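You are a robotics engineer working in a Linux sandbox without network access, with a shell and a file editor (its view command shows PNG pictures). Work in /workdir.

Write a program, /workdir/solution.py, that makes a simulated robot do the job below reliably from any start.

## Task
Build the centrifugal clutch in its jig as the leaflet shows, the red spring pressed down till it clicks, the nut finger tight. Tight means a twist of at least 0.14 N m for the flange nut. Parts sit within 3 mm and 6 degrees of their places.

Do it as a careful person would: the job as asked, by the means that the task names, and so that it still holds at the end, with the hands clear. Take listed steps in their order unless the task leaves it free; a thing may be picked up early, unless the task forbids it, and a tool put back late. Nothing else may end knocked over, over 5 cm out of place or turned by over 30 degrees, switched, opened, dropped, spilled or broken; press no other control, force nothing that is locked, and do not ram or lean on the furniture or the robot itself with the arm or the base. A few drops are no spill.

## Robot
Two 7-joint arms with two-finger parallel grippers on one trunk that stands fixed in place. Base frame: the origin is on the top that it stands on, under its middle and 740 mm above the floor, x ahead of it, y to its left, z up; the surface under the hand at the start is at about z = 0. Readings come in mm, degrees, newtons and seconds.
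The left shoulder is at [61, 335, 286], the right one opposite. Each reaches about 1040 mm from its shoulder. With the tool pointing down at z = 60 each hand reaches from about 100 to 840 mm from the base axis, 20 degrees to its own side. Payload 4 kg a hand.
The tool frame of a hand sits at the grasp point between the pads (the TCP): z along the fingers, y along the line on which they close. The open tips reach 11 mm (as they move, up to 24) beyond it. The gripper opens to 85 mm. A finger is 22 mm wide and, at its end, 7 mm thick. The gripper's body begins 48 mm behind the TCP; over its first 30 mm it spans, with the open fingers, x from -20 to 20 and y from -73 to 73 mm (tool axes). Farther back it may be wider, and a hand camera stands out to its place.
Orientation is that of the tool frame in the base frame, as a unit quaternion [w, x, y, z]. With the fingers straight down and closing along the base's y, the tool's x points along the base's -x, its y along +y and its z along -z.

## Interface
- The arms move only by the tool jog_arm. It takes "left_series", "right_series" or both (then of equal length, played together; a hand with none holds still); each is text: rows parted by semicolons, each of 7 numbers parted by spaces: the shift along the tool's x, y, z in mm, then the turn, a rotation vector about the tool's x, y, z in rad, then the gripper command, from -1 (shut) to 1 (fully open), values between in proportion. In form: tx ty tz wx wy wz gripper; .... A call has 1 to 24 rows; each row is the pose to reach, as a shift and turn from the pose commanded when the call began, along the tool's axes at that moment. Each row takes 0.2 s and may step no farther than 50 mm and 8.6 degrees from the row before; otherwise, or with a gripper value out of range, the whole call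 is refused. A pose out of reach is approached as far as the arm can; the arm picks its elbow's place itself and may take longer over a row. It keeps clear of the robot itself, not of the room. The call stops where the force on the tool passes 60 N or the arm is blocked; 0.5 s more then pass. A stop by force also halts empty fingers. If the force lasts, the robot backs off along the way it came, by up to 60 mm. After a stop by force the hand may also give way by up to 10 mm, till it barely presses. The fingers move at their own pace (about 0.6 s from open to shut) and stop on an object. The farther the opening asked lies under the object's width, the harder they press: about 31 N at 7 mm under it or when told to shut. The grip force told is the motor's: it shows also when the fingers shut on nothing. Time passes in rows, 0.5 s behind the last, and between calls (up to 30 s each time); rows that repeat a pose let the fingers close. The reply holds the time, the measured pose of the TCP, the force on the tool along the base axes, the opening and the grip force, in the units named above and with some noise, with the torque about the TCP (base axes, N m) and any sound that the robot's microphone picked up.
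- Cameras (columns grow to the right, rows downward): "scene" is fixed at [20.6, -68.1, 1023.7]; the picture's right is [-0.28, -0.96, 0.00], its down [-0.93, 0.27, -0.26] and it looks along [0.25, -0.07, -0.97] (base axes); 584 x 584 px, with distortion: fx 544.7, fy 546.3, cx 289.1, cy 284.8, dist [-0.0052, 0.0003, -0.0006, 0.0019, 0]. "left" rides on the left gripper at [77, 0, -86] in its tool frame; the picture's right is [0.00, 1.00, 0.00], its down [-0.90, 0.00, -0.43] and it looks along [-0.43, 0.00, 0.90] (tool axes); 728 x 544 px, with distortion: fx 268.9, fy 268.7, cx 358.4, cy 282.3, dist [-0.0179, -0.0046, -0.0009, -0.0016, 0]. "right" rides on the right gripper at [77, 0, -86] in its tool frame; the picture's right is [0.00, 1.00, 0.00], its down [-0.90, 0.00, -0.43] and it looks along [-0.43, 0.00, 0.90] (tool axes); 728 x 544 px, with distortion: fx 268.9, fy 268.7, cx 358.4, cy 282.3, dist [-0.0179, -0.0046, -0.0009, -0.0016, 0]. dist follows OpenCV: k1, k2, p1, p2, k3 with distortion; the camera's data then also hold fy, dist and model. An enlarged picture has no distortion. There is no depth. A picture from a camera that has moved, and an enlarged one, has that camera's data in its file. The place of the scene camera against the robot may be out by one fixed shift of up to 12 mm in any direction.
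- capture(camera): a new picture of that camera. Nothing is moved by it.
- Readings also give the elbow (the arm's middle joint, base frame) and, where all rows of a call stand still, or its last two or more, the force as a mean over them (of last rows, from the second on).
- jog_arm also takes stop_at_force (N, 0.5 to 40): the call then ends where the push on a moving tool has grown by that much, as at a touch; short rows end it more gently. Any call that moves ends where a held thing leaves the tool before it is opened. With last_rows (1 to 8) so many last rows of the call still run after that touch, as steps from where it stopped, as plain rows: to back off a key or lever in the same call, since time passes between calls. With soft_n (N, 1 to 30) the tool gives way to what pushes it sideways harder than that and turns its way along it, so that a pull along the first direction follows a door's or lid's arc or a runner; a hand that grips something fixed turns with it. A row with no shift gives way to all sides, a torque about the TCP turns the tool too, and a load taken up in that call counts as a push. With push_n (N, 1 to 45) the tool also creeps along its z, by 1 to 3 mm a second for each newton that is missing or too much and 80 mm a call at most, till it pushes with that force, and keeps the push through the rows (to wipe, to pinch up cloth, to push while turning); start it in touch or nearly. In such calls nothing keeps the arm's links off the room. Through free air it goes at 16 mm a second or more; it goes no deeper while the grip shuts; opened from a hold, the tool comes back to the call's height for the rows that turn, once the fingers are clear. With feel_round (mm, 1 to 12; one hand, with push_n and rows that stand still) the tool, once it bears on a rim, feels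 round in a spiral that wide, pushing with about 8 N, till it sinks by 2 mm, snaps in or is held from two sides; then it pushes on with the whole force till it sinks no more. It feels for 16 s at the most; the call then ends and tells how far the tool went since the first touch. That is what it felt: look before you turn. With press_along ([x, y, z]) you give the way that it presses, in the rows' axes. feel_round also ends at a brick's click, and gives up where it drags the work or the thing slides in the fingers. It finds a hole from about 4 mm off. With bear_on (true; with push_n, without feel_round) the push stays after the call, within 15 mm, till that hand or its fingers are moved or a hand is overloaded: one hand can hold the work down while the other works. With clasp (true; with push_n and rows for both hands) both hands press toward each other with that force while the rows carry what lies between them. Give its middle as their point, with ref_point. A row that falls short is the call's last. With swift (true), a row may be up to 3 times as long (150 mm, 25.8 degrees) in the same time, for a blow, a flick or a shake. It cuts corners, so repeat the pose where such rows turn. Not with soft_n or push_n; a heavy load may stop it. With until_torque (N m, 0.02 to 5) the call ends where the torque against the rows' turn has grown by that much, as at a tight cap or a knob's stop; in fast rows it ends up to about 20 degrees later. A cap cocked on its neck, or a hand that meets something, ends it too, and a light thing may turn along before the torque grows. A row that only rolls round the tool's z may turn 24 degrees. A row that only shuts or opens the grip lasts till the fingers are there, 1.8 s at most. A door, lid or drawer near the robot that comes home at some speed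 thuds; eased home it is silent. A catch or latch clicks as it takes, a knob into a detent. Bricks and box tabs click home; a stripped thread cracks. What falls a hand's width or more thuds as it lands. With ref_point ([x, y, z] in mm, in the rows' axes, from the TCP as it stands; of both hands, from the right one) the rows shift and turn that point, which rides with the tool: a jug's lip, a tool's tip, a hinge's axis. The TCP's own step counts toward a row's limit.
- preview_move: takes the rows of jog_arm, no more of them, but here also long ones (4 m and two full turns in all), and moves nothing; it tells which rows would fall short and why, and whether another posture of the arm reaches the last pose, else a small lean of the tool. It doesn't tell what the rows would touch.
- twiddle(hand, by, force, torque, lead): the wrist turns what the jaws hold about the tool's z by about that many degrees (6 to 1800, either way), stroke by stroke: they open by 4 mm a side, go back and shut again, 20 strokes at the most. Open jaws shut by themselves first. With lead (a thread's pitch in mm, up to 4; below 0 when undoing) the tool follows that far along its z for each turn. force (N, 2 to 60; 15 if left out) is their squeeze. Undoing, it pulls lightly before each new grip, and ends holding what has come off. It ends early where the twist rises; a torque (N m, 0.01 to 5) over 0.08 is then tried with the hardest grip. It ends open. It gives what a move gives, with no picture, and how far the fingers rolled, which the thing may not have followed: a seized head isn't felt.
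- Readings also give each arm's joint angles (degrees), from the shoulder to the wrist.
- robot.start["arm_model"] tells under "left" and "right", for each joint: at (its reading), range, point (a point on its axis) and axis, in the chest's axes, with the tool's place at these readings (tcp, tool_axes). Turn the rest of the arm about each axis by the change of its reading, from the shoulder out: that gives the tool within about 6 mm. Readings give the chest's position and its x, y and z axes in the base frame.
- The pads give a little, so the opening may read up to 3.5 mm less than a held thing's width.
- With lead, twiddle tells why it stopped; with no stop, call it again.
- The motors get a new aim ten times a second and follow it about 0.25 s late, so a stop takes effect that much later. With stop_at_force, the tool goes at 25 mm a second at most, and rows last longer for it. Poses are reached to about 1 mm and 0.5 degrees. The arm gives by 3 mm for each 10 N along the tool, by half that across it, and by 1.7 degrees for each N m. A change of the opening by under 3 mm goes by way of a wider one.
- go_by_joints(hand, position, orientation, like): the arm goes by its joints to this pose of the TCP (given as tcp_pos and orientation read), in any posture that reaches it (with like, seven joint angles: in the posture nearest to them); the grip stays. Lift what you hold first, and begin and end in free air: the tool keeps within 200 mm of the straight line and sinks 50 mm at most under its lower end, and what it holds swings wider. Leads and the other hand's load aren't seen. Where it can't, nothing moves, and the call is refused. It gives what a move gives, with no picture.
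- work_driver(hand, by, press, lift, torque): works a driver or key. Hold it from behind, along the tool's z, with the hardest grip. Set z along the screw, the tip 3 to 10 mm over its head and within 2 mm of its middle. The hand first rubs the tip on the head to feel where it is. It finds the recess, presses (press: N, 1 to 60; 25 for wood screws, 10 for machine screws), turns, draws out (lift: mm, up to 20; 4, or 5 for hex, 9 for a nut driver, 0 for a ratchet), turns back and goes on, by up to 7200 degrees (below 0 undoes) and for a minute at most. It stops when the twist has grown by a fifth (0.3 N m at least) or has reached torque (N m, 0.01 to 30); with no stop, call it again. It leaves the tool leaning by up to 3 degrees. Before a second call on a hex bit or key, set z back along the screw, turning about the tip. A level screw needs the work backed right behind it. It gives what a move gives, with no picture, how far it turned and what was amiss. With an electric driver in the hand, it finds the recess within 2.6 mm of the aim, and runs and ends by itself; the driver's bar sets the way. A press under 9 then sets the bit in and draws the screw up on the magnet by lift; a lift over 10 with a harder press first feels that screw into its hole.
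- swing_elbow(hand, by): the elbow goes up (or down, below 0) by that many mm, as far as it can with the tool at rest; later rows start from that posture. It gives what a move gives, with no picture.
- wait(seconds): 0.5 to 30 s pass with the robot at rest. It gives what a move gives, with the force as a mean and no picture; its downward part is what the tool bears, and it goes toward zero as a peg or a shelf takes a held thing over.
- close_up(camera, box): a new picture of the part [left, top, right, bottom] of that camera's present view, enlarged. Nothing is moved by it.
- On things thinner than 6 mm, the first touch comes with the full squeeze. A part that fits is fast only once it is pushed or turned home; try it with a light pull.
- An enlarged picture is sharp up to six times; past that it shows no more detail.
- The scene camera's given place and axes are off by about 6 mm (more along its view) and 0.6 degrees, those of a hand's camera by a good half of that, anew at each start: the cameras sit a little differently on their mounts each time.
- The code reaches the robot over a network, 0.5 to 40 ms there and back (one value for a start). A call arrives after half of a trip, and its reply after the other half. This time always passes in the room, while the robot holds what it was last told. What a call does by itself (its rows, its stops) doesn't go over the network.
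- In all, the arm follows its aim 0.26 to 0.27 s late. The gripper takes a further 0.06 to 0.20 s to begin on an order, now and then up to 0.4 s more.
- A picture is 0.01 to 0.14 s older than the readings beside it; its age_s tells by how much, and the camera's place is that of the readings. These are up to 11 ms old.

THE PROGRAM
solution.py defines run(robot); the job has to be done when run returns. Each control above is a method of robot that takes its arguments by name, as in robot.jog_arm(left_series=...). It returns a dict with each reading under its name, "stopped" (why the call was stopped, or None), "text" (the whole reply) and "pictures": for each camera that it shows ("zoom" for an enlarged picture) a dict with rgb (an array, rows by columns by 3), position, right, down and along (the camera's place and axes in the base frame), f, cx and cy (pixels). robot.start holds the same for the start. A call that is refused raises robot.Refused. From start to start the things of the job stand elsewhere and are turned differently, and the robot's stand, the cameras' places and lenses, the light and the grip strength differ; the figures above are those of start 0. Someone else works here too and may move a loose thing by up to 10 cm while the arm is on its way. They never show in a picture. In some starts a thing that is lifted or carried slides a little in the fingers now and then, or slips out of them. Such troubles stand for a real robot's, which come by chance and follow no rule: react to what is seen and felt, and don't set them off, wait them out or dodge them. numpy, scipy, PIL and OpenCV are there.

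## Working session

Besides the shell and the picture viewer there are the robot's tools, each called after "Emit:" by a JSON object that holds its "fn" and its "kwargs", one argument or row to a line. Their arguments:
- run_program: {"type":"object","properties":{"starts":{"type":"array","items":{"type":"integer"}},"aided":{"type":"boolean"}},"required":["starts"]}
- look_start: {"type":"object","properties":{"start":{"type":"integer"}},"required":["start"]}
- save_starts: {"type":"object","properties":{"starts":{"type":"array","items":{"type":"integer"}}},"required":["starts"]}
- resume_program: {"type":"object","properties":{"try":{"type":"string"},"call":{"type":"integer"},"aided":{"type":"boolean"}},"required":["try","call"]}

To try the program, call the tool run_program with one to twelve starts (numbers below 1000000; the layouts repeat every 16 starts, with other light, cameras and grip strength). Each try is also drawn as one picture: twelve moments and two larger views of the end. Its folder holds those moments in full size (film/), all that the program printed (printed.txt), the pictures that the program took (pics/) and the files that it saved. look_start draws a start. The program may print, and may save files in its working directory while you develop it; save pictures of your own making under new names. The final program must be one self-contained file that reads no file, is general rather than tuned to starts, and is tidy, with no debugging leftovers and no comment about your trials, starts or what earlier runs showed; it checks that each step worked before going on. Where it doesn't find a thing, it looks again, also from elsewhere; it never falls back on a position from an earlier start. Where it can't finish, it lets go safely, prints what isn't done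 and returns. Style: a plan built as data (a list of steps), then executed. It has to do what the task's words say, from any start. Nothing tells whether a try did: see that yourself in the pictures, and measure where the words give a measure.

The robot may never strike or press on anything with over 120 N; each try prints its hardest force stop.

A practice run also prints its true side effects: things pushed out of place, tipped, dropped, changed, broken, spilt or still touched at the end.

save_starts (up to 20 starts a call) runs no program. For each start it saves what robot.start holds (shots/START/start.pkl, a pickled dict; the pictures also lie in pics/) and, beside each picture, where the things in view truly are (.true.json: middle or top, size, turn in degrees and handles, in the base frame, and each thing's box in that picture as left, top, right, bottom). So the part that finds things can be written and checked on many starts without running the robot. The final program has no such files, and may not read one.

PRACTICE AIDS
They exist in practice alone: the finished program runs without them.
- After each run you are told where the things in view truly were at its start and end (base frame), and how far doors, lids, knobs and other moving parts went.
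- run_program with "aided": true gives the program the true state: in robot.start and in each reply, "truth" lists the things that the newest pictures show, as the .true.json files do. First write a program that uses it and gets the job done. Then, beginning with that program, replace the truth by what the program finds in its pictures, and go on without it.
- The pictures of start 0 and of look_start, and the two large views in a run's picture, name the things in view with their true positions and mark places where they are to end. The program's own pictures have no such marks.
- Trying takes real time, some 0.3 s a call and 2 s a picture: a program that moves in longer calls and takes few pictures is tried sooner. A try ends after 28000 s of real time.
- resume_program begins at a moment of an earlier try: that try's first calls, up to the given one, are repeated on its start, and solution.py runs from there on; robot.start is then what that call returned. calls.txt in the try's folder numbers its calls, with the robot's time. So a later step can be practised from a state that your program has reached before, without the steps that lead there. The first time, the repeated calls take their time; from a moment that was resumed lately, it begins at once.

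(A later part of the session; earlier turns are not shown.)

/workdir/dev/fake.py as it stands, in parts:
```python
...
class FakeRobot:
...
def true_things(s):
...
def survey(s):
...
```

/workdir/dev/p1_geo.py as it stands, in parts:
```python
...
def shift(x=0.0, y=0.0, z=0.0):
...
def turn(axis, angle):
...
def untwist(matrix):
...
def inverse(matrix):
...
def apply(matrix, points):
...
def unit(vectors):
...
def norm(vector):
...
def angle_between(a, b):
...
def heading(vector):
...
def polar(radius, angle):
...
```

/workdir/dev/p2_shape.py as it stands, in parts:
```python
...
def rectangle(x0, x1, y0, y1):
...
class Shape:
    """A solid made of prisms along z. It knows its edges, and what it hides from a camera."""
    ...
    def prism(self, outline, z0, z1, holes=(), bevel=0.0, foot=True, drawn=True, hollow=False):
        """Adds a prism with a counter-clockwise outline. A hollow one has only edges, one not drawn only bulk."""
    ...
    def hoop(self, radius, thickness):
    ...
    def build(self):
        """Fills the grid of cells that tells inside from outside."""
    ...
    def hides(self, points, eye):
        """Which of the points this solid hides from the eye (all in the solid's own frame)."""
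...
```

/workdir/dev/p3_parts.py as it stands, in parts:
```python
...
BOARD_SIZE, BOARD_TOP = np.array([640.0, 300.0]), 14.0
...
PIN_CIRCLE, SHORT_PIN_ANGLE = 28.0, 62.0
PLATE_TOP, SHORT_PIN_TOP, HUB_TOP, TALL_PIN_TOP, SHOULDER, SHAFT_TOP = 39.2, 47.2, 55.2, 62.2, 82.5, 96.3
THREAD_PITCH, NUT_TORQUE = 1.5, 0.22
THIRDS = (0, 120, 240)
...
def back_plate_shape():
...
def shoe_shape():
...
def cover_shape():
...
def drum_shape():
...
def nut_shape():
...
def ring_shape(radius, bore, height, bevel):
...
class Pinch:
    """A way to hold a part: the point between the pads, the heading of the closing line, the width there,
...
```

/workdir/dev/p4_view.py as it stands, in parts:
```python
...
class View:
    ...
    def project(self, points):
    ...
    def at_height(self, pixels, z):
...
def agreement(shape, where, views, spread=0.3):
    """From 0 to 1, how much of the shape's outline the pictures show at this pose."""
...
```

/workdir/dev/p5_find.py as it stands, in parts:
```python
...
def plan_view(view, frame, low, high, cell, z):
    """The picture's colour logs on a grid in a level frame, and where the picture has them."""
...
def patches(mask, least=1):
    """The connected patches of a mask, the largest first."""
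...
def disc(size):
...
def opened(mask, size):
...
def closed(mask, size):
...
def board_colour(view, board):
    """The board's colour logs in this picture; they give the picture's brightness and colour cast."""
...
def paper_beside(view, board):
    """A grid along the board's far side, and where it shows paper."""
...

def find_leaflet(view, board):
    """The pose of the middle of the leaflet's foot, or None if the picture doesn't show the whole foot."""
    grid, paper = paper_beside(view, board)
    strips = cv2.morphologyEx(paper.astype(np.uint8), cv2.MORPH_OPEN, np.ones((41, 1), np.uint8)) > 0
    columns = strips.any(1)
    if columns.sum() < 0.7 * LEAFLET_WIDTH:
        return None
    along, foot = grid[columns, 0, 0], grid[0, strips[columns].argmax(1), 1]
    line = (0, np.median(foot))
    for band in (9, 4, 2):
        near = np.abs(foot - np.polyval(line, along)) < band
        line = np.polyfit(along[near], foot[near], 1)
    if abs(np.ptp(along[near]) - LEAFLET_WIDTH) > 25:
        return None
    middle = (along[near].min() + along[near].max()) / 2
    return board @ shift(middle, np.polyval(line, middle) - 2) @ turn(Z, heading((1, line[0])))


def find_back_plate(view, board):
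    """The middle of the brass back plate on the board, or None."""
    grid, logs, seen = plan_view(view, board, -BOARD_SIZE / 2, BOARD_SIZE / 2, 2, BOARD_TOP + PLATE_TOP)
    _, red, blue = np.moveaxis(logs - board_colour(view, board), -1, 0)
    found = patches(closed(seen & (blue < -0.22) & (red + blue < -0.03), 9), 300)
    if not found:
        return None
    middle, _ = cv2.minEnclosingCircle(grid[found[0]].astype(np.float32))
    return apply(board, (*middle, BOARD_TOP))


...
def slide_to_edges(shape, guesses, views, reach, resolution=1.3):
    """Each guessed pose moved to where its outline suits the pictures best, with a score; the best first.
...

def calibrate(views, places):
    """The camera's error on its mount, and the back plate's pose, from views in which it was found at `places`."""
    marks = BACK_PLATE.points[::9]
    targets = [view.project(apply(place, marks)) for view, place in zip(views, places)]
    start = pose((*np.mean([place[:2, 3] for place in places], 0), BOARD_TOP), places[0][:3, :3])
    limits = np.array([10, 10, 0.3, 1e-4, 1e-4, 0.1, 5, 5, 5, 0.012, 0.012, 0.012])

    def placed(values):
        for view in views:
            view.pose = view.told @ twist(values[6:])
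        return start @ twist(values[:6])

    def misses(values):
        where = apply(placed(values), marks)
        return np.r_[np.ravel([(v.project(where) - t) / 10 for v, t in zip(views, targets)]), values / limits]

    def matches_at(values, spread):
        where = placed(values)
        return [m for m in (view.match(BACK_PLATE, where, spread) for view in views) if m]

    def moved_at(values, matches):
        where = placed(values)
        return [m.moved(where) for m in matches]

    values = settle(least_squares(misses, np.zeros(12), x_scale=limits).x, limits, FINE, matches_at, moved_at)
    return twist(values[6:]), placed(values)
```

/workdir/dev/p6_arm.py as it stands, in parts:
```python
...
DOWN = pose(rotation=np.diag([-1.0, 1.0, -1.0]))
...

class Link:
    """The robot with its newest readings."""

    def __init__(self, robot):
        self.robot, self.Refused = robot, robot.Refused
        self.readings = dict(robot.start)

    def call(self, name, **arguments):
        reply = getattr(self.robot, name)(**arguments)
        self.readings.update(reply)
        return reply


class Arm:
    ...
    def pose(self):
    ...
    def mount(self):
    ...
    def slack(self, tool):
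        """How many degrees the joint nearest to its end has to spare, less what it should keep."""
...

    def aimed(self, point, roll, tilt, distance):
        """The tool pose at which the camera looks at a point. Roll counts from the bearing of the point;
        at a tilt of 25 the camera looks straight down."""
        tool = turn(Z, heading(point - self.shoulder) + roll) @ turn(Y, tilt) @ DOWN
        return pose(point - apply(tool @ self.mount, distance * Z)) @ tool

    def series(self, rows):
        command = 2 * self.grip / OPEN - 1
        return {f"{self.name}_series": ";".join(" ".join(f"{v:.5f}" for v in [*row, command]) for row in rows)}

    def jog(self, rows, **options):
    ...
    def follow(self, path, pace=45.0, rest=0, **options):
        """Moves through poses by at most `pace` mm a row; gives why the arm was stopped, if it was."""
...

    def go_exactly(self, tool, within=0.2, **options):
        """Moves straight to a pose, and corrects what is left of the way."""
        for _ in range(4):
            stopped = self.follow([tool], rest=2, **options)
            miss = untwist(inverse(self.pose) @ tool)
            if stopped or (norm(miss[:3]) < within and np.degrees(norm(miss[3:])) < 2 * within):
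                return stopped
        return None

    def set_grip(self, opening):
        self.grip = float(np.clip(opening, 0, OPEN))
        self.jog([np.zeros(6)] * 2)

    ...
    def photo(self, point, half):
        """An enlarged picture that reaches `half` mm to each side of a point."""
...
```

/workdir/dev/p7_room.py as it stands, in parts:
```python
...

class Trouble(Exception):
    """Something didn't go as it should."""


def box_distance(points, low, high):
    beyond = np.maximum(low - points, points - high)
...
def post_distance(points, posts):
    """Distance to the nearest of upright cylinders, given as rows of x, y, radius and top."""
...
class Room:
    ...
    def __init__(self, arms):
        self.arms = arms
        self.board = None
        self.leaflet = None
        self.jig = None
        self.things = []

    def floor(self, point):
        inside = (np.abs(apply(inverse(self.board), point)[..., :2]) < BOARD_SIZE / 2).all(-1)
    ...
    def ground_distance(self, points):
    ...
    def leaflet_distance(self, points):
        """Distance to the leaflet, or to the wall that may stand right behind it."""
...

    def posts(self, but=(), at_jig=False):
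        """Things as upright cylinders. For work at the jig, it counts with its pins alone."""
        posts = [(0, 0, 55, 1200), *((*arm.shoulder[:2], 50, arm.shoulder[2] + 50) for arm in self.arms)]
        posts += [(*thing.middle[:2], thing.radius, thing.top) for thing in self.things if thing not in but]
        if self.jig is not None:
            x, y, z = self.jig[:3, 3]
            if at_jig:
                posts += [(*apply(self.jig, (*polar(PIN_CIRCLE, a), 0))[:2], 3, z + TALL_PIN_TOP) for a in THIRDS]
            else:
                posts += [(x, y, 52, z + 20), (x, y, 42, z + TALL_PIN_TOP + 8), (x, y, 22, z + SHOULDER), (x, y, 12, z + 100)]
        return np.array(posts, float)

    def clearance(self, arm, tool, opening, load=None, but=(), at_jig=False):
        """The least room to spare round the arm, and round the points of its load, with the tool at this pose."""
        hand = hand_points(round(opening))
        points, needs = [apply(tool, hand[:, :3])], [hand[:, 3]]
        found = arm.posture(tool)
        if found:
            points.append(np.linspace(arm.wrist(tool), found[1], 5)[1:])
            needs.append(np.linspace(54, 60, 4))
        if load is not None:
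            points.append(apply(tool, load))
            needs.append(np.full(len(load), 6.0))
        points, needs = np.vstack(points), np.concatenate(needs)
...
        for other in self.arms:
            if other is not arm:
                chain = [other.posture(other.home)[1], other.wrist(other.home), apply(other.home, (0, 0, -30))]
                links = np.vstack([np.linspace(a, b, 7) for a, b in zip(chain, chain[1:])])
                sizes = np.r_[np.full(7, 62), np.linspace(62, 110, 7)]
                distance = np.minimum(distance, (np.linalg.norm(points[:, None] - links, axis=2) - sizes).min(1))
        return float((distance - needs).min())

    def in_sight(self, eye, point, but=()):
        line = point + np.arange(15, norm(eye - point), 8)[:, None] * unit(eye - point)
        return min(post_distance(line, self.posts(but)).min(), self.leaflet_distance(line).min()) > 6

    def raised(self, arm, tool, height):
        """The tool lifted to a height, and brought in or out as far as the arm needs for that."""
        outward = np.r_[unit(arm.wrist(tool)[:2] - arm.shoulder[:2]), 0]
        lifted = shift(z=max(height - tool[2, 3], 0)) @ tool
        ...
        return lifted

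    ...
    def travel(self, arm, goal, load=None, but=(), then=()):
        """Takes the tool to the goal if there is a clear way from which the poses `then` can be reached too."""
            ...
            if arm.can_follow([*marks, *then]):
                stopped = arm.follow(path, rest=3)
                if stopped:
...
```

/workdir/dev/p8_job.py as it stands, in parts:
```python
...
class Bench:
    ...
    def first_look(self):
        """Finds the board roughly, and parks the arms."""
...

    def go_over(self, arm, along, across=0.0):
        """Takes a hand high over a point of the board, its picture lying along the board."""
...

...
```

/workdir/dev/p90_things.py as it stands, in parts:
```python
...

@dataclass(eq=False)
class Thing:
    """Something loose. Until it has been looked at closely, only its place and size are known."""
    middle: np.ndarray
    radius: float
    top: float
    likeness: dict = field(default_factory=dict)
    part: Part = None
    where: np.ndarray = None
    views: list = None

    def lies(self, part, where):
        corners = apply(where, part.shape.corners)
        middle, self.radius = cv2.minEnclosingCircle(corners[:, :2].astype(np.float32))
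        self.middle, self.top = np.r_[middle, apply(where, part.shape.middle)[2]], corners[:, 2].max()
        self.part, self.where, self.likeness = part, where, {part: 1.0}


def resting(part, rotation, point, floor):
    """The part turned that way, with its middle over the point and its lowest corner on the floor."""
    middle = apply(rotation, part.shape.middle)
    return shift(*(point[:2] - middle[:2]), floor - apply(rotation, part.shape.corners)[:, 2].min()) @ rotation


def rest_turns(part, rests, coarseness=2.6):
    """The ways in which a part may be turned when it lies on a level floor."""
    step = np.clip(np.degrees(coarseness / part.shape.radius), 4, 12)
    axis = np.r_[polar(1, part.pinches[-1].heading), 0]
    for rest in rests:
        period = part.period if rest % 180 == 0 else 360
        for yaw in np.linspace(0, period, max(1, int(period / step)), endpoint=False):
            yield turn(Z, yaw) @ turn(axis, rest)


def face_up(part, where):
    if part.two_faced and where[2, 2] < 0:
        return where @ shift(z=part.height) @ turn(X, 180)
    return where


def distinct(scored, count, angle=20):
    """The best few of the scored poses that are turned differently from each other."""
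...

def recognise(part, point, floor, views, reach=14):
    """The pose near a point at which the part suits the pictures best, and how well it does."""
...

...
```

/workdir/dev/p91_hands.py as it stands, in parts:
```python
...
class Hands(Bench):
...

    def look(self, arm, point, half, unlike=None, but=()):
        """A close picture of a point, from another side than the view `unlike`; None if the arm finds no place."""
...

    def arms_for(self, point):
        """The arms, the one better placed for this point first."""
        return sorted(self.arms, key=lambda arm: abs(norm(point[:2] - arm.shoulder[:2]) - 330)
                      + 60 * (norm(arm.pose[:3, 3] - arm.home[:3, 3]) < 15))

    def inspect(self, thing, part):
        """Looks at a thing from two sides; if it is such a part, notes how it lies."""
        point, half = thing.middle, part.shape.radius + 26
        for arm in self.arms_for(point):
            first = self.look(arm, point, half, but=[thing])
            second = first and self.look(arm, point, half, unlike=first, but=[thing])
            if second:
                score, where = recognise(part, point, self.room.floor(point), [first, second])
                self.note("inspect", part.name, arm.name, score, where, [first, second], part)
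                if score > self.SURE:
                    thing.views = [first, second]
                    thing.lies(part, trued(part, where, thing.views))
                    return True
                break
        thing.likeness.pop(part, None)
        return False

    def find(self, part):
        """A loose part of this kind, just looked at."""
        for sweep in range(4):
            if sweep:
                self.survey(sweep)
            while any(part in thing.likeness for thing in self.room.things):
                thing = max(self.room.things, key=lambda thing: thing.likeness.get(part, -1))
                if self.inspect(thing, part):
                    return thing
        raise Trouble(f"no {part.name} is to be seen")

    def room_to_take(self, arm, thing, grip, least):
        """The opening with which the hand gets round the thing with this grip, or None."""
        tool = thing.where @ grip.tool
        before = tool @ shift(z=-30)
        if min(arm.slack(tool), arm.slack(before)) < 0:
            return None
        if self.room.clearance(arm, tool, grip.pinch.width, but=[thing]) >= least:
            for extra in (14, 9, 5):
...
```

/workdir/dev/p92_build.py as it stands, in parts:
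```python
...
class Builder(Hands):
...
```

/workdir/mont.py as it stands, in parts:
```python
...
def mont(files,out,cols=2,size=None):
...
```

View /tmp/m.png

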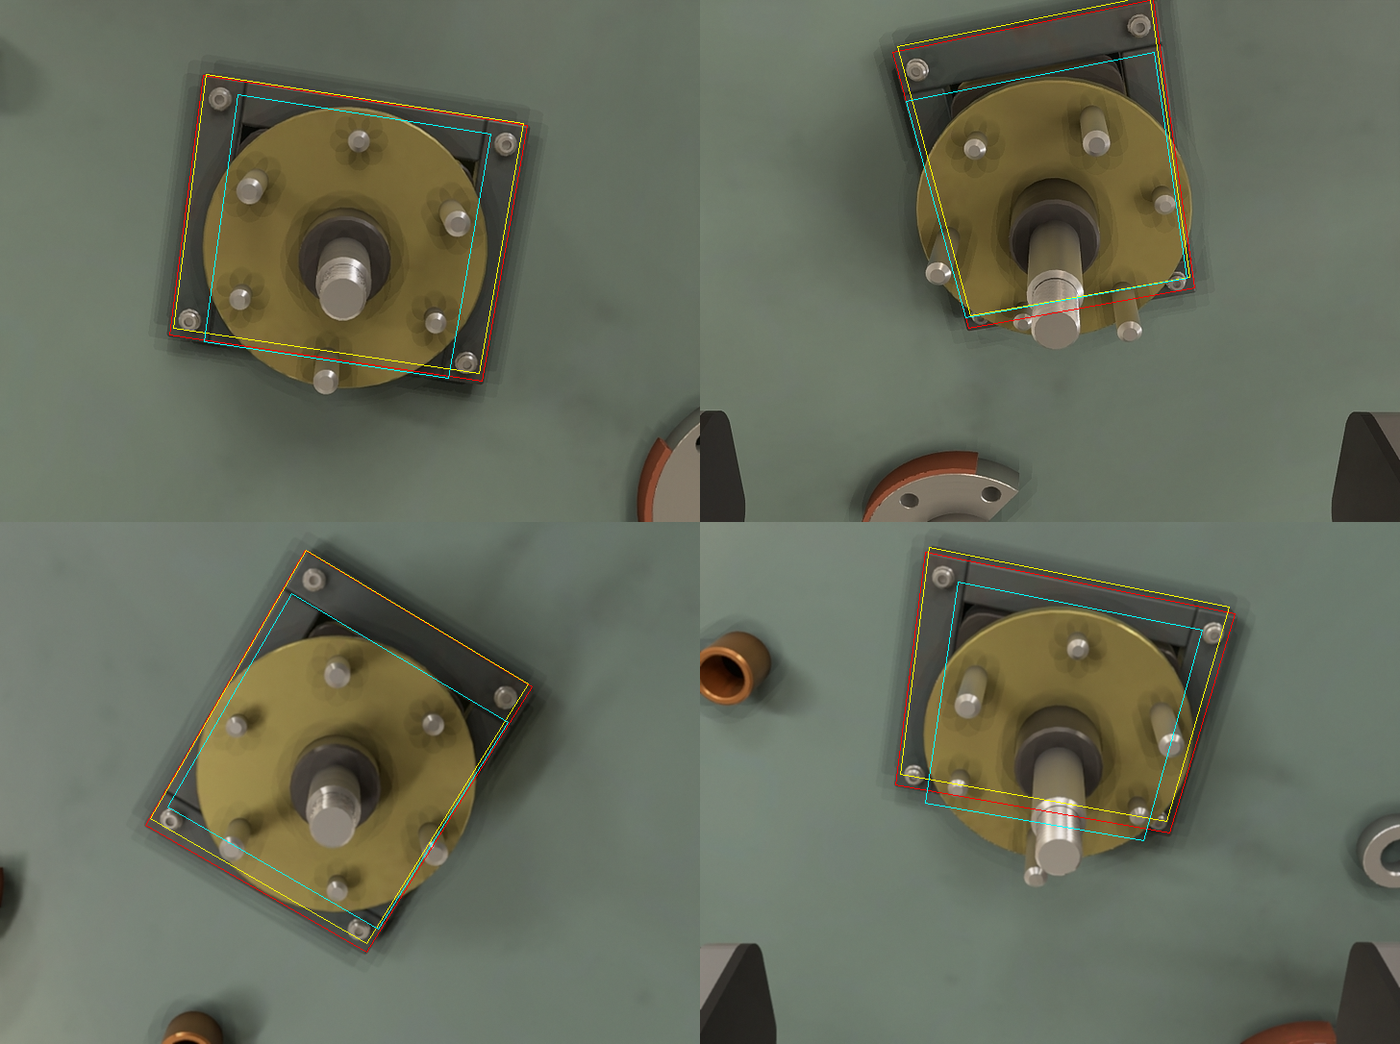

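```bash
cd /workdir; python3 - <<'EOF'
def sub(f,a,b,n=1):
    s=open(f).read(); assert a in s,(f,a); open(f,'w').write(s.replace(a,b,n))
def cut(f,a,b,new):
    s=open(f).read(); i=s.index(a); j=s.index(b,i) if b else len(s); open(f,'w').write(s[:i]+new+s[j:])
cut('dev/p3_parts.py','@dataclass(eq=False)\nclass Part',None,'''@dataclass(eq=False)
class Part:
    """A kind of part. `colour` is in colour logs against the board; `period` is the turn that leaves it the same
    (0: any); `two_faced`: it fits either way up; `rests`: the angles, about its first pinch, at which it can lie."""
    name: str
    shape: Shape
    colour: tuple
    period: float
    two_faced: bool
    pinches: list
    rests: tuple = (0,)

    @property
    def height(self):
        return self.shape.high[2] - 1


def all_round(step, start, *pinch, **options):
    return [Pinch(pinch[0], angle, *pinch[1:], **options) for angle in range(start, 360, step)]


BOARD = Shape(8, 2).prism(rectangle(-1, 1, -1, 1) * BOARD_SIZE / 2, 0, BOARD_TOP, foot=False).build()
BACK_PLATE = back_plate_shape()
STEEL, BLACKENED = (0.2, 0.13, 0.02), (-0.65, 0.14, 0.04)
RED, BRONZE, BRASS = (-0.45, 0.9, -0.04), (-0.8, 0.46, -0.39), (-0.25, 0.23, -0.5)
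SHOE = Part("shoe", shoe_shape(), STEEL, 360, False,
            [Pinch((14.35, 13.9, 8), 130.2, 57.9, 3, -3), Pinch((14.35, 13.9, 8), 310.2, 57.9, 3, 3),
             *(Pinch((16.35, 14.4, 7), angle, 29, 4, for_fitting=False) for angle in (41.4, 221.4))], (0, 90, -90, 165))
SPRING = Part("spring", Shape().hoop(20.7, 5).build(), RED, 0, True, all_round(15, 0, (0, 0, 2.5), 46.4, 2, 3))
COVER = Part("cover", cover_shape(), BLACKENED, 120, True,
             [Pinch((*polar(7, a), 1.2), a + flip, 55, 3.2) for a in THIRDS for flip in (0, 180)])
SPACER = Part("spacer", ring_shape(12, 6.35, 7.9, 0.4), STEEL, 0, True, all_round(15, 0, (0, 0, 4), 24, 2.5), (0, 90))
BUSH = Part("bush", ring_shape(8.55, 6.25, 18, 0.6), BRONZE, 0, True, all_round(15, 0, (0, 0, 9), 17, 5), (0, 90))
DRUM = Part("drum", drum_shape(), BLACKENED, 60, False,
            all_round(15, 0, (0, 0, 37.5), 38.5, 6) + all_round(15, 0, (0, 0, 16), 80.6, 8, for_fitting=False),
            (0, 90, 150, 180))
WASHER = Part("washer", ring_shape(13, 5.2, 2.4, 0.3), STEEL, 0, True, all_round(15, 0, (0, 0, 1.2), 26, 3.2))
NUT = Part("nut", nut_shape(), BRASS, 60, False,
           all_round(30, 0, (0, 0, 0.8), 22, 4, for_fitting=False) + all_round(60, 30, (0, 0, 7.5), 17, 4), (0, 102, 180))
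PARTS = (SHOE, SPRING, COVER, SPACER, BUSH, DRUM, WASHER, NUT)
''')
sub('dev/p3_parts.py','THREAD_PITCH, NUT_TORQUE = 1.5, 0.22','THREAD_PITCH, NUT_TORQUE = 1.25, 0.22')

cut('dev/p5_find.py','def find_leaflet','    columns =','''def find_leaflet(views, board):
    """The pose of the middle of the leaflet's foot, or None if the pictures don't show the whole foot."""
    grids, papers = zip(*(paper_beside(view, board) for view in views))
    grid, paper = grids[0], np.any(papers, 0)
    strips = cv2.morphologyEx(paper.astype(np.uint8), cv2.MORPH_OPEN, np.ones((41, 1), np.uint8)) > 0
''')

cut('dev/p6_arm.py','    def aimed','    def series','''    def aimed(self, point, roll, tilt, distance, above=0.0):
        """The tool pose at which the camera has a point `above` degrees over the middle of its picture.
        Roll counts from the bearing of the point; at a tilt of 25 the camera looks straight down."""
        tool = turn(Z, heading(point - self.shoulder) + roll) @ turn(Y, tilt) @ DOWN
        return pose(point - apply(tool @ self.mount @ turn(X, above), distance * Z)) @ tool

''')
cut('dev/p6_arm.py','    def go_exactly','    def set_grip','''    def go_exactly(self, tool):
        """Moves straight to a pose, and takes out what is left of the way without chasing the arm's own scatter."""
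        stopped = self.follow([tool], pace=12, rest=1)
        for _ in range(4):
            miss = untwist(inverse(self.pose) @ tool)
            if stopped or (norm(miss[:3]) < 0.65 and np.degrees(norm(miss[3:])) < 0.5):
                break
            stopped = self.jog([0.65 * miss] * 2)["stopped"]
        if stopped:
            raise Trouble(f"the {self.name} arm was stopped: {stopped}")

    def feel_way(self, move, force, pace=2.2):
        """Shifts the tool slowly by a vector in the base frame; tells whether it touched something on the way."""
        move = self.pose[:3, :3].T @ move
        count = min(24, int(norm(move) / pace) + 1)
        reply = self.jog([np.r_[move * k / count, 0, 0, 0] for k in range(1, count + 1)], stop_at_force=force)
        return bool(reply["stopped"])

''')
sub('dev/p6_arm.py','''class Link:''','''class Trouble(Exception):
    """Something didn't go as it should."""


class Link:''')
sub('dev/p7_room.py','''class Trouble(Exception):
    """Something didn't go as it should."""


''','')
cut('dev/p7_room.py','    def posts','    def clearance','''    def posts(self, at_jig=False):
        """The robot's trunk and the jig as upright cylinders. For work at the jig, it counts with its pins alone."""
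        posts = [(0, 0, 55, 1200), *((*arm.shoulder[:2], 50, arm.shoulder[2] + 50) for arm in self.arms)]
        if self.jig is not None:
            base = pose(self.jig[:3, 3], self.board[:3, :3])
            if at_jig:
                base, bulk = self.jig, [(*polar(PIN_CIRCLE, angle), 3, TALL_PIN_TOP) for angle in THIRDS]
            else:
                bulk = [(x, y, 15, 14) for x in (-33, 33) for y in (-12, 12, -25, 25)]
                bulk += [(0, 0, 42, TALL_PIN_TOP + 8), (0, 0, 22, SHOULDER), (0, 0, 12, SHAFT_TOP + 4)]
            posts += [(*apply(base, (x, y, 0))[:2], radius, base[2, 3] + top) for x, y, radius, top in bulk]
        return np.array(posts, float)

    def bulk_distance(self, points, but=(), at_jig=False):
        """Distance to whatever stands on the table."""
        distance = np.minimum(self.leaflet_distance(points), post_distance(points, self.posts(at_jig)))
        for thing in self.things:
            if thing.solid and thing not in but:
                distance = np.minimum(distance, thing.distance(points))
        return distance

''')
sub('dev/p7_room.py','''        distance = np.minimum.reduce([self.ground_distance(points), self.leaflet_distance(points),
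                                      post_distance(points, self.posts(but, at_jig))])
''','''        distance = np.minimum(self.ground_distance(points), self.bulk_distance(points, but, at_jig))
''')
cut('dev/p7_room.py','    def in_sight','    def raised','''    def in_sight(self, eye, point, but=(), at_jig=False):
        line = point + np.arange(15, norm(eye - point), 8)[:, None] * unit(eye - point)
        return self.bulk_distance(line, but, at_jig).min() > (-5 if at_jig else 4)

''')
sub('dev/p7_room.py','        self.things = []\n','        self.things = []\n        self.marks = np.zeros((0, 2))\n')
sub('dev/p7_room.py','stopped = arm.follow(path, rest=3)','stopped = arm.follow(path, rest=2)')

cut('dev/p8_job.py','    def go_over','    def calibrate','''    def arms_for(self, point):
        """The arms, the one better placed for this point first."""
        return sorted(self.arms, key=lambda arm: abs(norm(point[:2] - arm.shoulder[:2]) - 330)
                      + 90 * (norm(arm.pose[:3, 3] - arm.home[:3, 3]) < 15))

    def look(self, arm, point, half, unlike=None, **sight):
        """A picture that reaches `half` mm round a point, from above or from another side than the view `unlike`;
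        None if the arm finds no place for it."""
        above, nearest = (17, 370) if half > 100 else (4, 175 + half / 2)
        options = []
        for roll, tilt, more in itertools.product(range(40, 321, 20), (0, -12, -25, -35, 22), (0, 55, 120, 220)):
            tool = arm.aimed(point, roll, 25 - above + tilt, nearest + more, above)
            eye = apply(tool, arm.mount[:3, 3])
            if unlike is None or angle_between(eye - point, unlike.eye - point) > 23:
                turning = np.degrees(norm(untwist(inverse(arm.pose) @ tool)[3:]))
                options.append((more + 0.3 * turning + 2 * abs(tilt + (25 if unlike else 0)), eye, tool))
        usable = (tool for _, eye, tool in sorted(options, key=lambda option: option[0])
                  if arm.slack(tool) > 0 and (half > 100 or self.room.in_sight(eye, point, **sight))
                  and self.room.clearance(arm, tool, arm.grip) > 5)
        for tool in itertools.islice(usable, 12):
            if self.room.travel(arm, tool):
                return arm.photo(point, half)
        return None

    def overview(self, point, half=190):
        views = (self.look(arm, point, half) for arm in self.arms_for(point))
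        return next(filter(None, views), None)

    def board_tiles(self):
        tiles = apply(self.room.board, [(x, y, 0) for x, y in ((-240, -90), (-240, 90), (0, 90), (0, -90), (240, -90), (240, 90))])
        return tiles if tiles[0][1] < tiles[-1][1] else tiles[::-1]

    def learn_place(self):
        """Measures the board, the jig and the leaflet, and calibrates both hand cameras. Gives views of it all."""
        room = self.room
        self.first_look()
        for across in (0, 80, -80):
            view = self.overview(apply(room.board, (0, across, 0)), 1000)
            if view:
                room.board = fit(BOARD, room.board, [view], (12, 8, 5, 3), shifts=(30, 30, 0), turns=(0, 0, 5))
                room.jig = find_back_plate(view, room.board)
            if room.jig is not None:
                break
        else:
            raise Trouble("the back plate is not to be seen in the jig")
        for arm in self.arms_for(room.jig[:3, 3]):
            self.calibrate(arm)
        views = list(filter(None, map(self.overview, self.board_tiles())))
        room.board = fit(BOARD, room.board, views, (4, 3, 2, 1.4, 1), shifts=(30, 30, 0), turns=(0, 0, 5))
        room.leaflet = find_leaflet(views, room.board)
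        return views

''')
sub('dev/p5_find.py','''    """The middle of the brass back plate on the board, or None."""''','''    """The rough place of the brass back plate on the board, or None."""''')
sub('dev/p5_find.py','    return apply(board, (*middle, BOARD_TOP))','    return pose(apply(board, (*middle, BOARD_TOP)))')

cut('dev/p90_things.py','@dataclass(eq=False)\nclass Thing','def resting','''class Thing:
    """Something loose: the part that it seems to be, how it lies, and how much it is like each kind of part."""

    def __init__(self, part, where, likeness=None, views=()):
        self.part, self.where, self.views = part, where, views
        self.likeness = likeness or {part: 1.0}
        self.solid = self.likeness[part] > 0.3
        self.middle = apply(where, part.shape.middle)
        cells = np.argwhere(part.shape.grid[::6, ::6, ::3]) * (6, 6, 3) * part.shape.cell + part.shape.low
        points = apply(where, np.vstack([part.shape.points, cells]))
        points = points[np.argsort(-points[:, 2])]
        tops = points[np.unique(np.round(points[:, :2] / 3.5), axis=0, return_index=True)[1]]
        self.posts = np.c_[tops[:, :2], np.full(len(tops), 2.0), tops[:, 2]]
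        self.radius = np.linalg.norm(tops[:, :2] - self.middle[:2], axis=1).max() + 2

    def distance(self, points):
        distance = post_distance(points, np.array([[*self.middle[:2], self.radius, self.posts[:, 3].max()]]))
        near = distance < 12
        distance[near] = post_distance(points[near], self.posts)
        return distance


''')
sub('dev/p90_things.py','part.pinches[-1].heading','part.pinches[0].heading')
sub('dev/p90_things.py','''def recognise(''','''def usual_colour(logs, region, stride=5, reach=8):
    """The median of the colour logs of a region round each cell."""
    sparse = np.where(region[..., None], logs, np.nan)[::stride, ::stride]
    padded = np.pad(sparse, ((reach, reach), (reach, reach), (0, 0)), constant_values=np.nan)
    windows = np.lib.stride_tricks.sliding_window_view(padded, (2 * reach + 1,) * 2, (0, 1))[::2, ::2]
    ranked = np.sort(windows.reshape(*windows.shape[:3], -1), -1)
    median = np.take_along_axis(ranked, np.isfinite(ranked).sum(-1, keepdims=True) // 2, -1)[..., 0]
    return cv2.resize(median.astype(np.float32), logs.shape[1::-1], interpolation=cv2.INTER_NEAREST)


def colour_likeness(part, colour):
    return float(np.exp(-0.5 * norm((colour - part.colour) / (0.6, 0.16, 0.22)) ** 2))


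class Overview:
    """What a picture from high up shows lying on the board and on the table round it."""
    CELL = 1.5

    def __init__(self, view, room):
        self.view, self.room = view, room
        middle = apply(inverse(room.board), view.at_height(view.size / 2, 0))[:2]
        self.low = middle - 330
        grid, logs, seen = plan_view(view, room.board, self.low, middle + 330, self.CELL, BOARD_TOP)
        self.cells = apply(room.board, np.dstack([grid, np.full(seen.shape, BOARD_TOP)]))
        coarse = self.cells[::2, ::2].reshape(-1, 3)
        hidden = room.leaflet_distance(coarse) < 1
        for share in (0, 0.04, 0.09, 0.15, 0.22, 0.35, 0.5, 0.7):
            hidden |= post_distance(coarse + share * (view.eye - coarse), room.posts()) < 1
        hidden = hidden.reshape(self.cells[::2, ::2].shape[:2]).repeat(2, 0).repeat(2, 1)
        self.seen = seen & ~hidden[:seen.shape[0], :seen.shape[1]]
        on_board = (np.abs(grid) < BOARD_SIZE / 2).all(-1)
        usual = np.where(on_board[..., None], usual_colour(logs, on_board & self.seen), usual_colour(logs, ~on_board & self.seen))
        bright, red, blue = np.moveaxis(np.nan_to_num(logs - usual), -1, 0)
        self.odd = opened(closed(opened(self.seen & ((np.hypot(red, blue) > 0.075) | (bright > 0.3)), 2), 3), 3)
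        relief = cv2.GaussianBlur(logs[..., 0], (0, 0), 1) - cv2.GaussianBlur(logs[..., 0], (0, 0), 4)
        self.marks = self.cells[on_board & self.seen & (self.odd | (np.abs(relief) > 0.05))][::5, :2]
        tone = board_colour(view, room.board)
        self.colours = None if tone is None else logs - tone

    def shows(self, thing):
        """Whether the picture has the thing's place and what is round it."""
        rim = thing.middle + np.c_[arc(0.7 * thing.radius), np.zeros(60)]
        rim = self.view.at_height(self.view.project(rim), BOARD_TOP)
        cells = np.round((apply(inverse(self.room.board), rim)[:, :2] - self.low) / self.CELL).astype(int)
        return self.seen[tuple(np.clip(cells, 0, len(self.seen) - 1).T)].mean() > 0.9

    def silhouette(self, part, where):
        middle = self.view.at_height(self.view.project(apply(where, part.shape.middle)), BOARD_TOP)
        near = np.linalg.norm(self.cells - middle, axis=2) < 1.3 * part.shape.radius
        eye, cells = apply(inverse(where), self.view.eye), apply(inverse(where), self.cells[near])
        near[near] = part.shape.hides(cells + 40 * unit(cells - eye), eye)
        return near

    def compare(self, part, patch):
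        """How much a patch is like the part, with the pose that suits best and the cells that it covers."""
        middle, radius = cv2.minEnclosingCircle(self.cells[patch][:, :2].astype(np.float32))
        if radius < 0.4 * part.shape.radius:
            return 0.0, None, None
        floor = self.room.floor(np.r_[middle, 0])
        point = self.view.at_height(self.view.project(np.r_[middle, BOARD_TOP]), floor + part.height / 2)
        guesses = [resting(part, rotation, point, floor) for rotation in rest_turns(part, part.rests, 4)]
        reach = np.clip(radius - 0.6 * part.shape.radius, 8, 45)
        best = (0.0, None, None)
        for where in distinct(slide_to_edges(part.shape, guesses, [self.view], reach, 1.0), 2):
            where = fit(part.shape, where, [self.view], (1.4, 1.0, 0.7), shifts=(10, 10, 1), turns=(4, 4, 20))
            covered = self.silhouette(part, where)
            shared = covered & patch
            if shared.sum() > 20:
                score = agreement(part.shape, where, [self.view], 0.6) * shared.sum() / (covered & self.seen).sum()
                score *= (shared.sum() / patch.sum()) ** 0.4
                if self.colours is not None:
                    score *= 0.2 + 0.8 * colour_likeness(part, np.median(self.colours[shared], 0))
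                best = max(best, (1.5 * score, where, covered), key=lambda found: found[0])
        return best

    def things(self, parts):
        things, todo = [], patches(self.odd, 45)
        while todo and len(things) < 25:
            patch = todo.pop(0)
            found = {part: self.compare(part, patch) for part in parts}
            part = max(parts, key=lambda part: found[part][0])
            score, where, covered = found[part]
            if score > 0.04:
                things.append(Thing(part, where, {kind: found[kind][0] for kind in parts if found[kind][0] > 0.04}))
                todo += patches(opened(patch & (cv2.dilate(covered.astype(np.uint8), disc(7)) == 0), 3), 60)
        return things


def recognise(''')
cut('dev/p91_hands.py','    def look(self','    def inspect','''    def survey(self, views):
        """Brings the list of loose things up to date with views from high up."""
        sights = [Overview(view, self.room) for view in views if view]
        self.room.marks = np.vstack([self.room.marks, *(sight.marks for sight in sights)])
        things = [thing for thing in self.room.things if not any(sight.shows(thing) for sight in sights)]
        things += [thing for sight in sights for thing in sight.things(self.wanted)]
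        self.room.things = []
        for thing in sorted(things, key=lambda thing: -thing.likeness[thing.part]):
            if all(norm(thing.middle[:2] - other.middle[:2]) > max(12, 0.5 * other.radius) for other in self.room.things):
                self.room.things.append(thing)

''')
EOF
cat > /tmp/a.py <<'EOF'
exec(open('/workdir/dev/fake.py').read())
ims=[]
for s in map(int,sys.argv[1:]):
    D=survey(s);b=Builder(FakeRobot(s));r=b.room;r.board=D['board'];r.jig=D['jig']
    V=[D['views'][k] for k in(0,1,3,4)]
    t=[t for t in true_things(s) if 'leaflet' in t['name']][0]
    r.leaflet=pose((*t['centre'][:2],0))@turn(Z,t['yaw'])@shift(y=-96.5)
    b.wanted=PARTS;t0=time.time();b.survey(V)
    T=[t for t in true_things(s) if t['name'].split()[-1] not in('plate','board','leaflet')]
    print('==',s,round(time.time()-t0,1),'s')
    out=[];used=set()
    for th in r.things:
        d=[norm(th.middle[:2]-t['centre'][:2]) for t in T];k=int(np.argmin(d))
        n=T[k]['name'].split()[-1] if d[k]<20 else '-'
        if n!='-': used.add(k)
        L=sorted(th.likeness.items(),key=lambda x:-x[1])
        out.append(f"{n}({d[k]:.0f})" +('' if n==th.part.name else '!!')+' '+','.join(f'{p.name[:4]} {v:.2f}' for p,v in L[:2]))
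    print('; '.join(out));print('missed',[(t['name'],t['centre']) for k,t in enumerate(T) if k not in used])
    im=np.zeros((320,660,3),np.uint8);m=(apply(inverse(r.board),np.c_[r.marks,np.zeros(len(r.marks))])[:,:2]+(330,160)).astype(int);im[m[:,1],m[:,0]]=255;ims.append(cv2.dilate(im,disc(3)))
mont(ims,f'/tmp/m{sys.argv[1]}.png',2)
EOF
(python3 /tmp/a.py 0 1 2 4 5 6 7 > /tmp/o1 2>&1 &  python3 /tmp/a.py 8 9 11 12 13 14 > /tmp/o2 2>&1; wait); cat /tmp/o1 /tmp/o2
```

```text
Still running in the background as job /tmp/bash_jobs.1000/4a6b27dc324f (pid 2433).
```

```bash
cd /workdir; ls; ls dev; wc -l dev/*.py; cat /tmp/bash_jobs.1000/4a6b27dc324f/rc 2>/dev/null; cat /tmp/bash_jobs.1000/4a6b27dc324f/stdout; ps aux | grep python | head
```

```text
dev
log.sh
mont.py
pics
runs
shots
solution.py
start0
tt.py
__pycache__
base0.py
cal14.pkl
debug.py
ex.py
fake.py
jigfit.pkl
lib.py
main_aided.py
meas.py
p1_geo.py
p2_shape.py
p3_parts.py
p4_view.py
p5_find.py
p6_arm.py
p7_room.py
p8_job.py
p90_things.py
p91_hands.py
p92_build.py
pf.pkl
pf2.pkl
   39 dev/base0.py
   35 dev/debug.py
   57 dev/ex.py
   25 dev/fake.py
   12 dev/lib.py
   12 dev/main_aided.py
   82 dev/meas.py
   91 dev/p1_geo.py
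  122 dev/p2_shape.py
  107 dev/p3_parts.py
  170 dev/p4_view.py
  200 dev/p5_find.py
  237 dev/p6_arm.py
  139 dev/p7_room.py
  123 dev/p8_job.py
  205 dev/p90_things.py
  211 dev/p91_hands.py
  106 dev/p92_build.py
 1973 total
agent     2472  0.0  0.0   4320  2640 ?        S    19:27   0:00 grep python
```

```bash
cd /workdir; cat /tmp/a.py; echo ------; cat /tmp/o1 /tmp/o2
```

```text
exec(open('/workdir/dev/fake.py').read())
ims=[]
for s in map(int,sys.argv[1:]):
    D=survey(s);b=Builder(FakeRobot(s));r=b.room;r.board=D['board'];r.jig=D['jig']
    V=[D['views'][k] for k in(0,1,3,4)]
    t=[t for t in true_things(s) if 'leaflet' in t['name']][0]
    r.leaflet=pose((*t['centre'][:2],0))@turn(Z,t['yaw'])@shift(y=-96.5)
    b.wanted=PARTS;t0=time.time();b.survey(V)
    T=[t for t in true_things(s) if t['name'].split()[-1] not in('plate','board','leaflet')]
    print('==',s,round(time.time()-t0,1),'s')
    out=[];used=set()
    for th in r.things:
        d=[norm(th.middle[:2]-t['centre'][:2]) for t in T];k=int(np.argmin(d))
        n=T[k]['name'].split()[-1] if d[k]<20 else '-'
        if n!='-': used.add(k)
        L=sorted(th.likeness.items(),key=lambda x:-x[1])
        out.append(f"{n}({d[k]:.0f})" +('' if n==th.part.name else '!!')+' '+','.join(f'{p.name[:4]} {v:.2f}' for p,v in L[:2]))
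    print('; '.join(out));print('missed',[(t['name'],t['centre']) for k,t in enumerate(T) if k not in used])
    im=np.zeros((320,660,3),np.uint8);m=(apply(inverse(r.board),np.c_[r.marks,np.zeros(len(r.marks))])[:,:2]+(330,160)).astype(int);im[m[:,1],m[:,0]]=255;ims.append(cv2.dilate(im,disc(3)))
mont(ims,f'/tmp/m{sys.argv[1]}.png',2)
------
```

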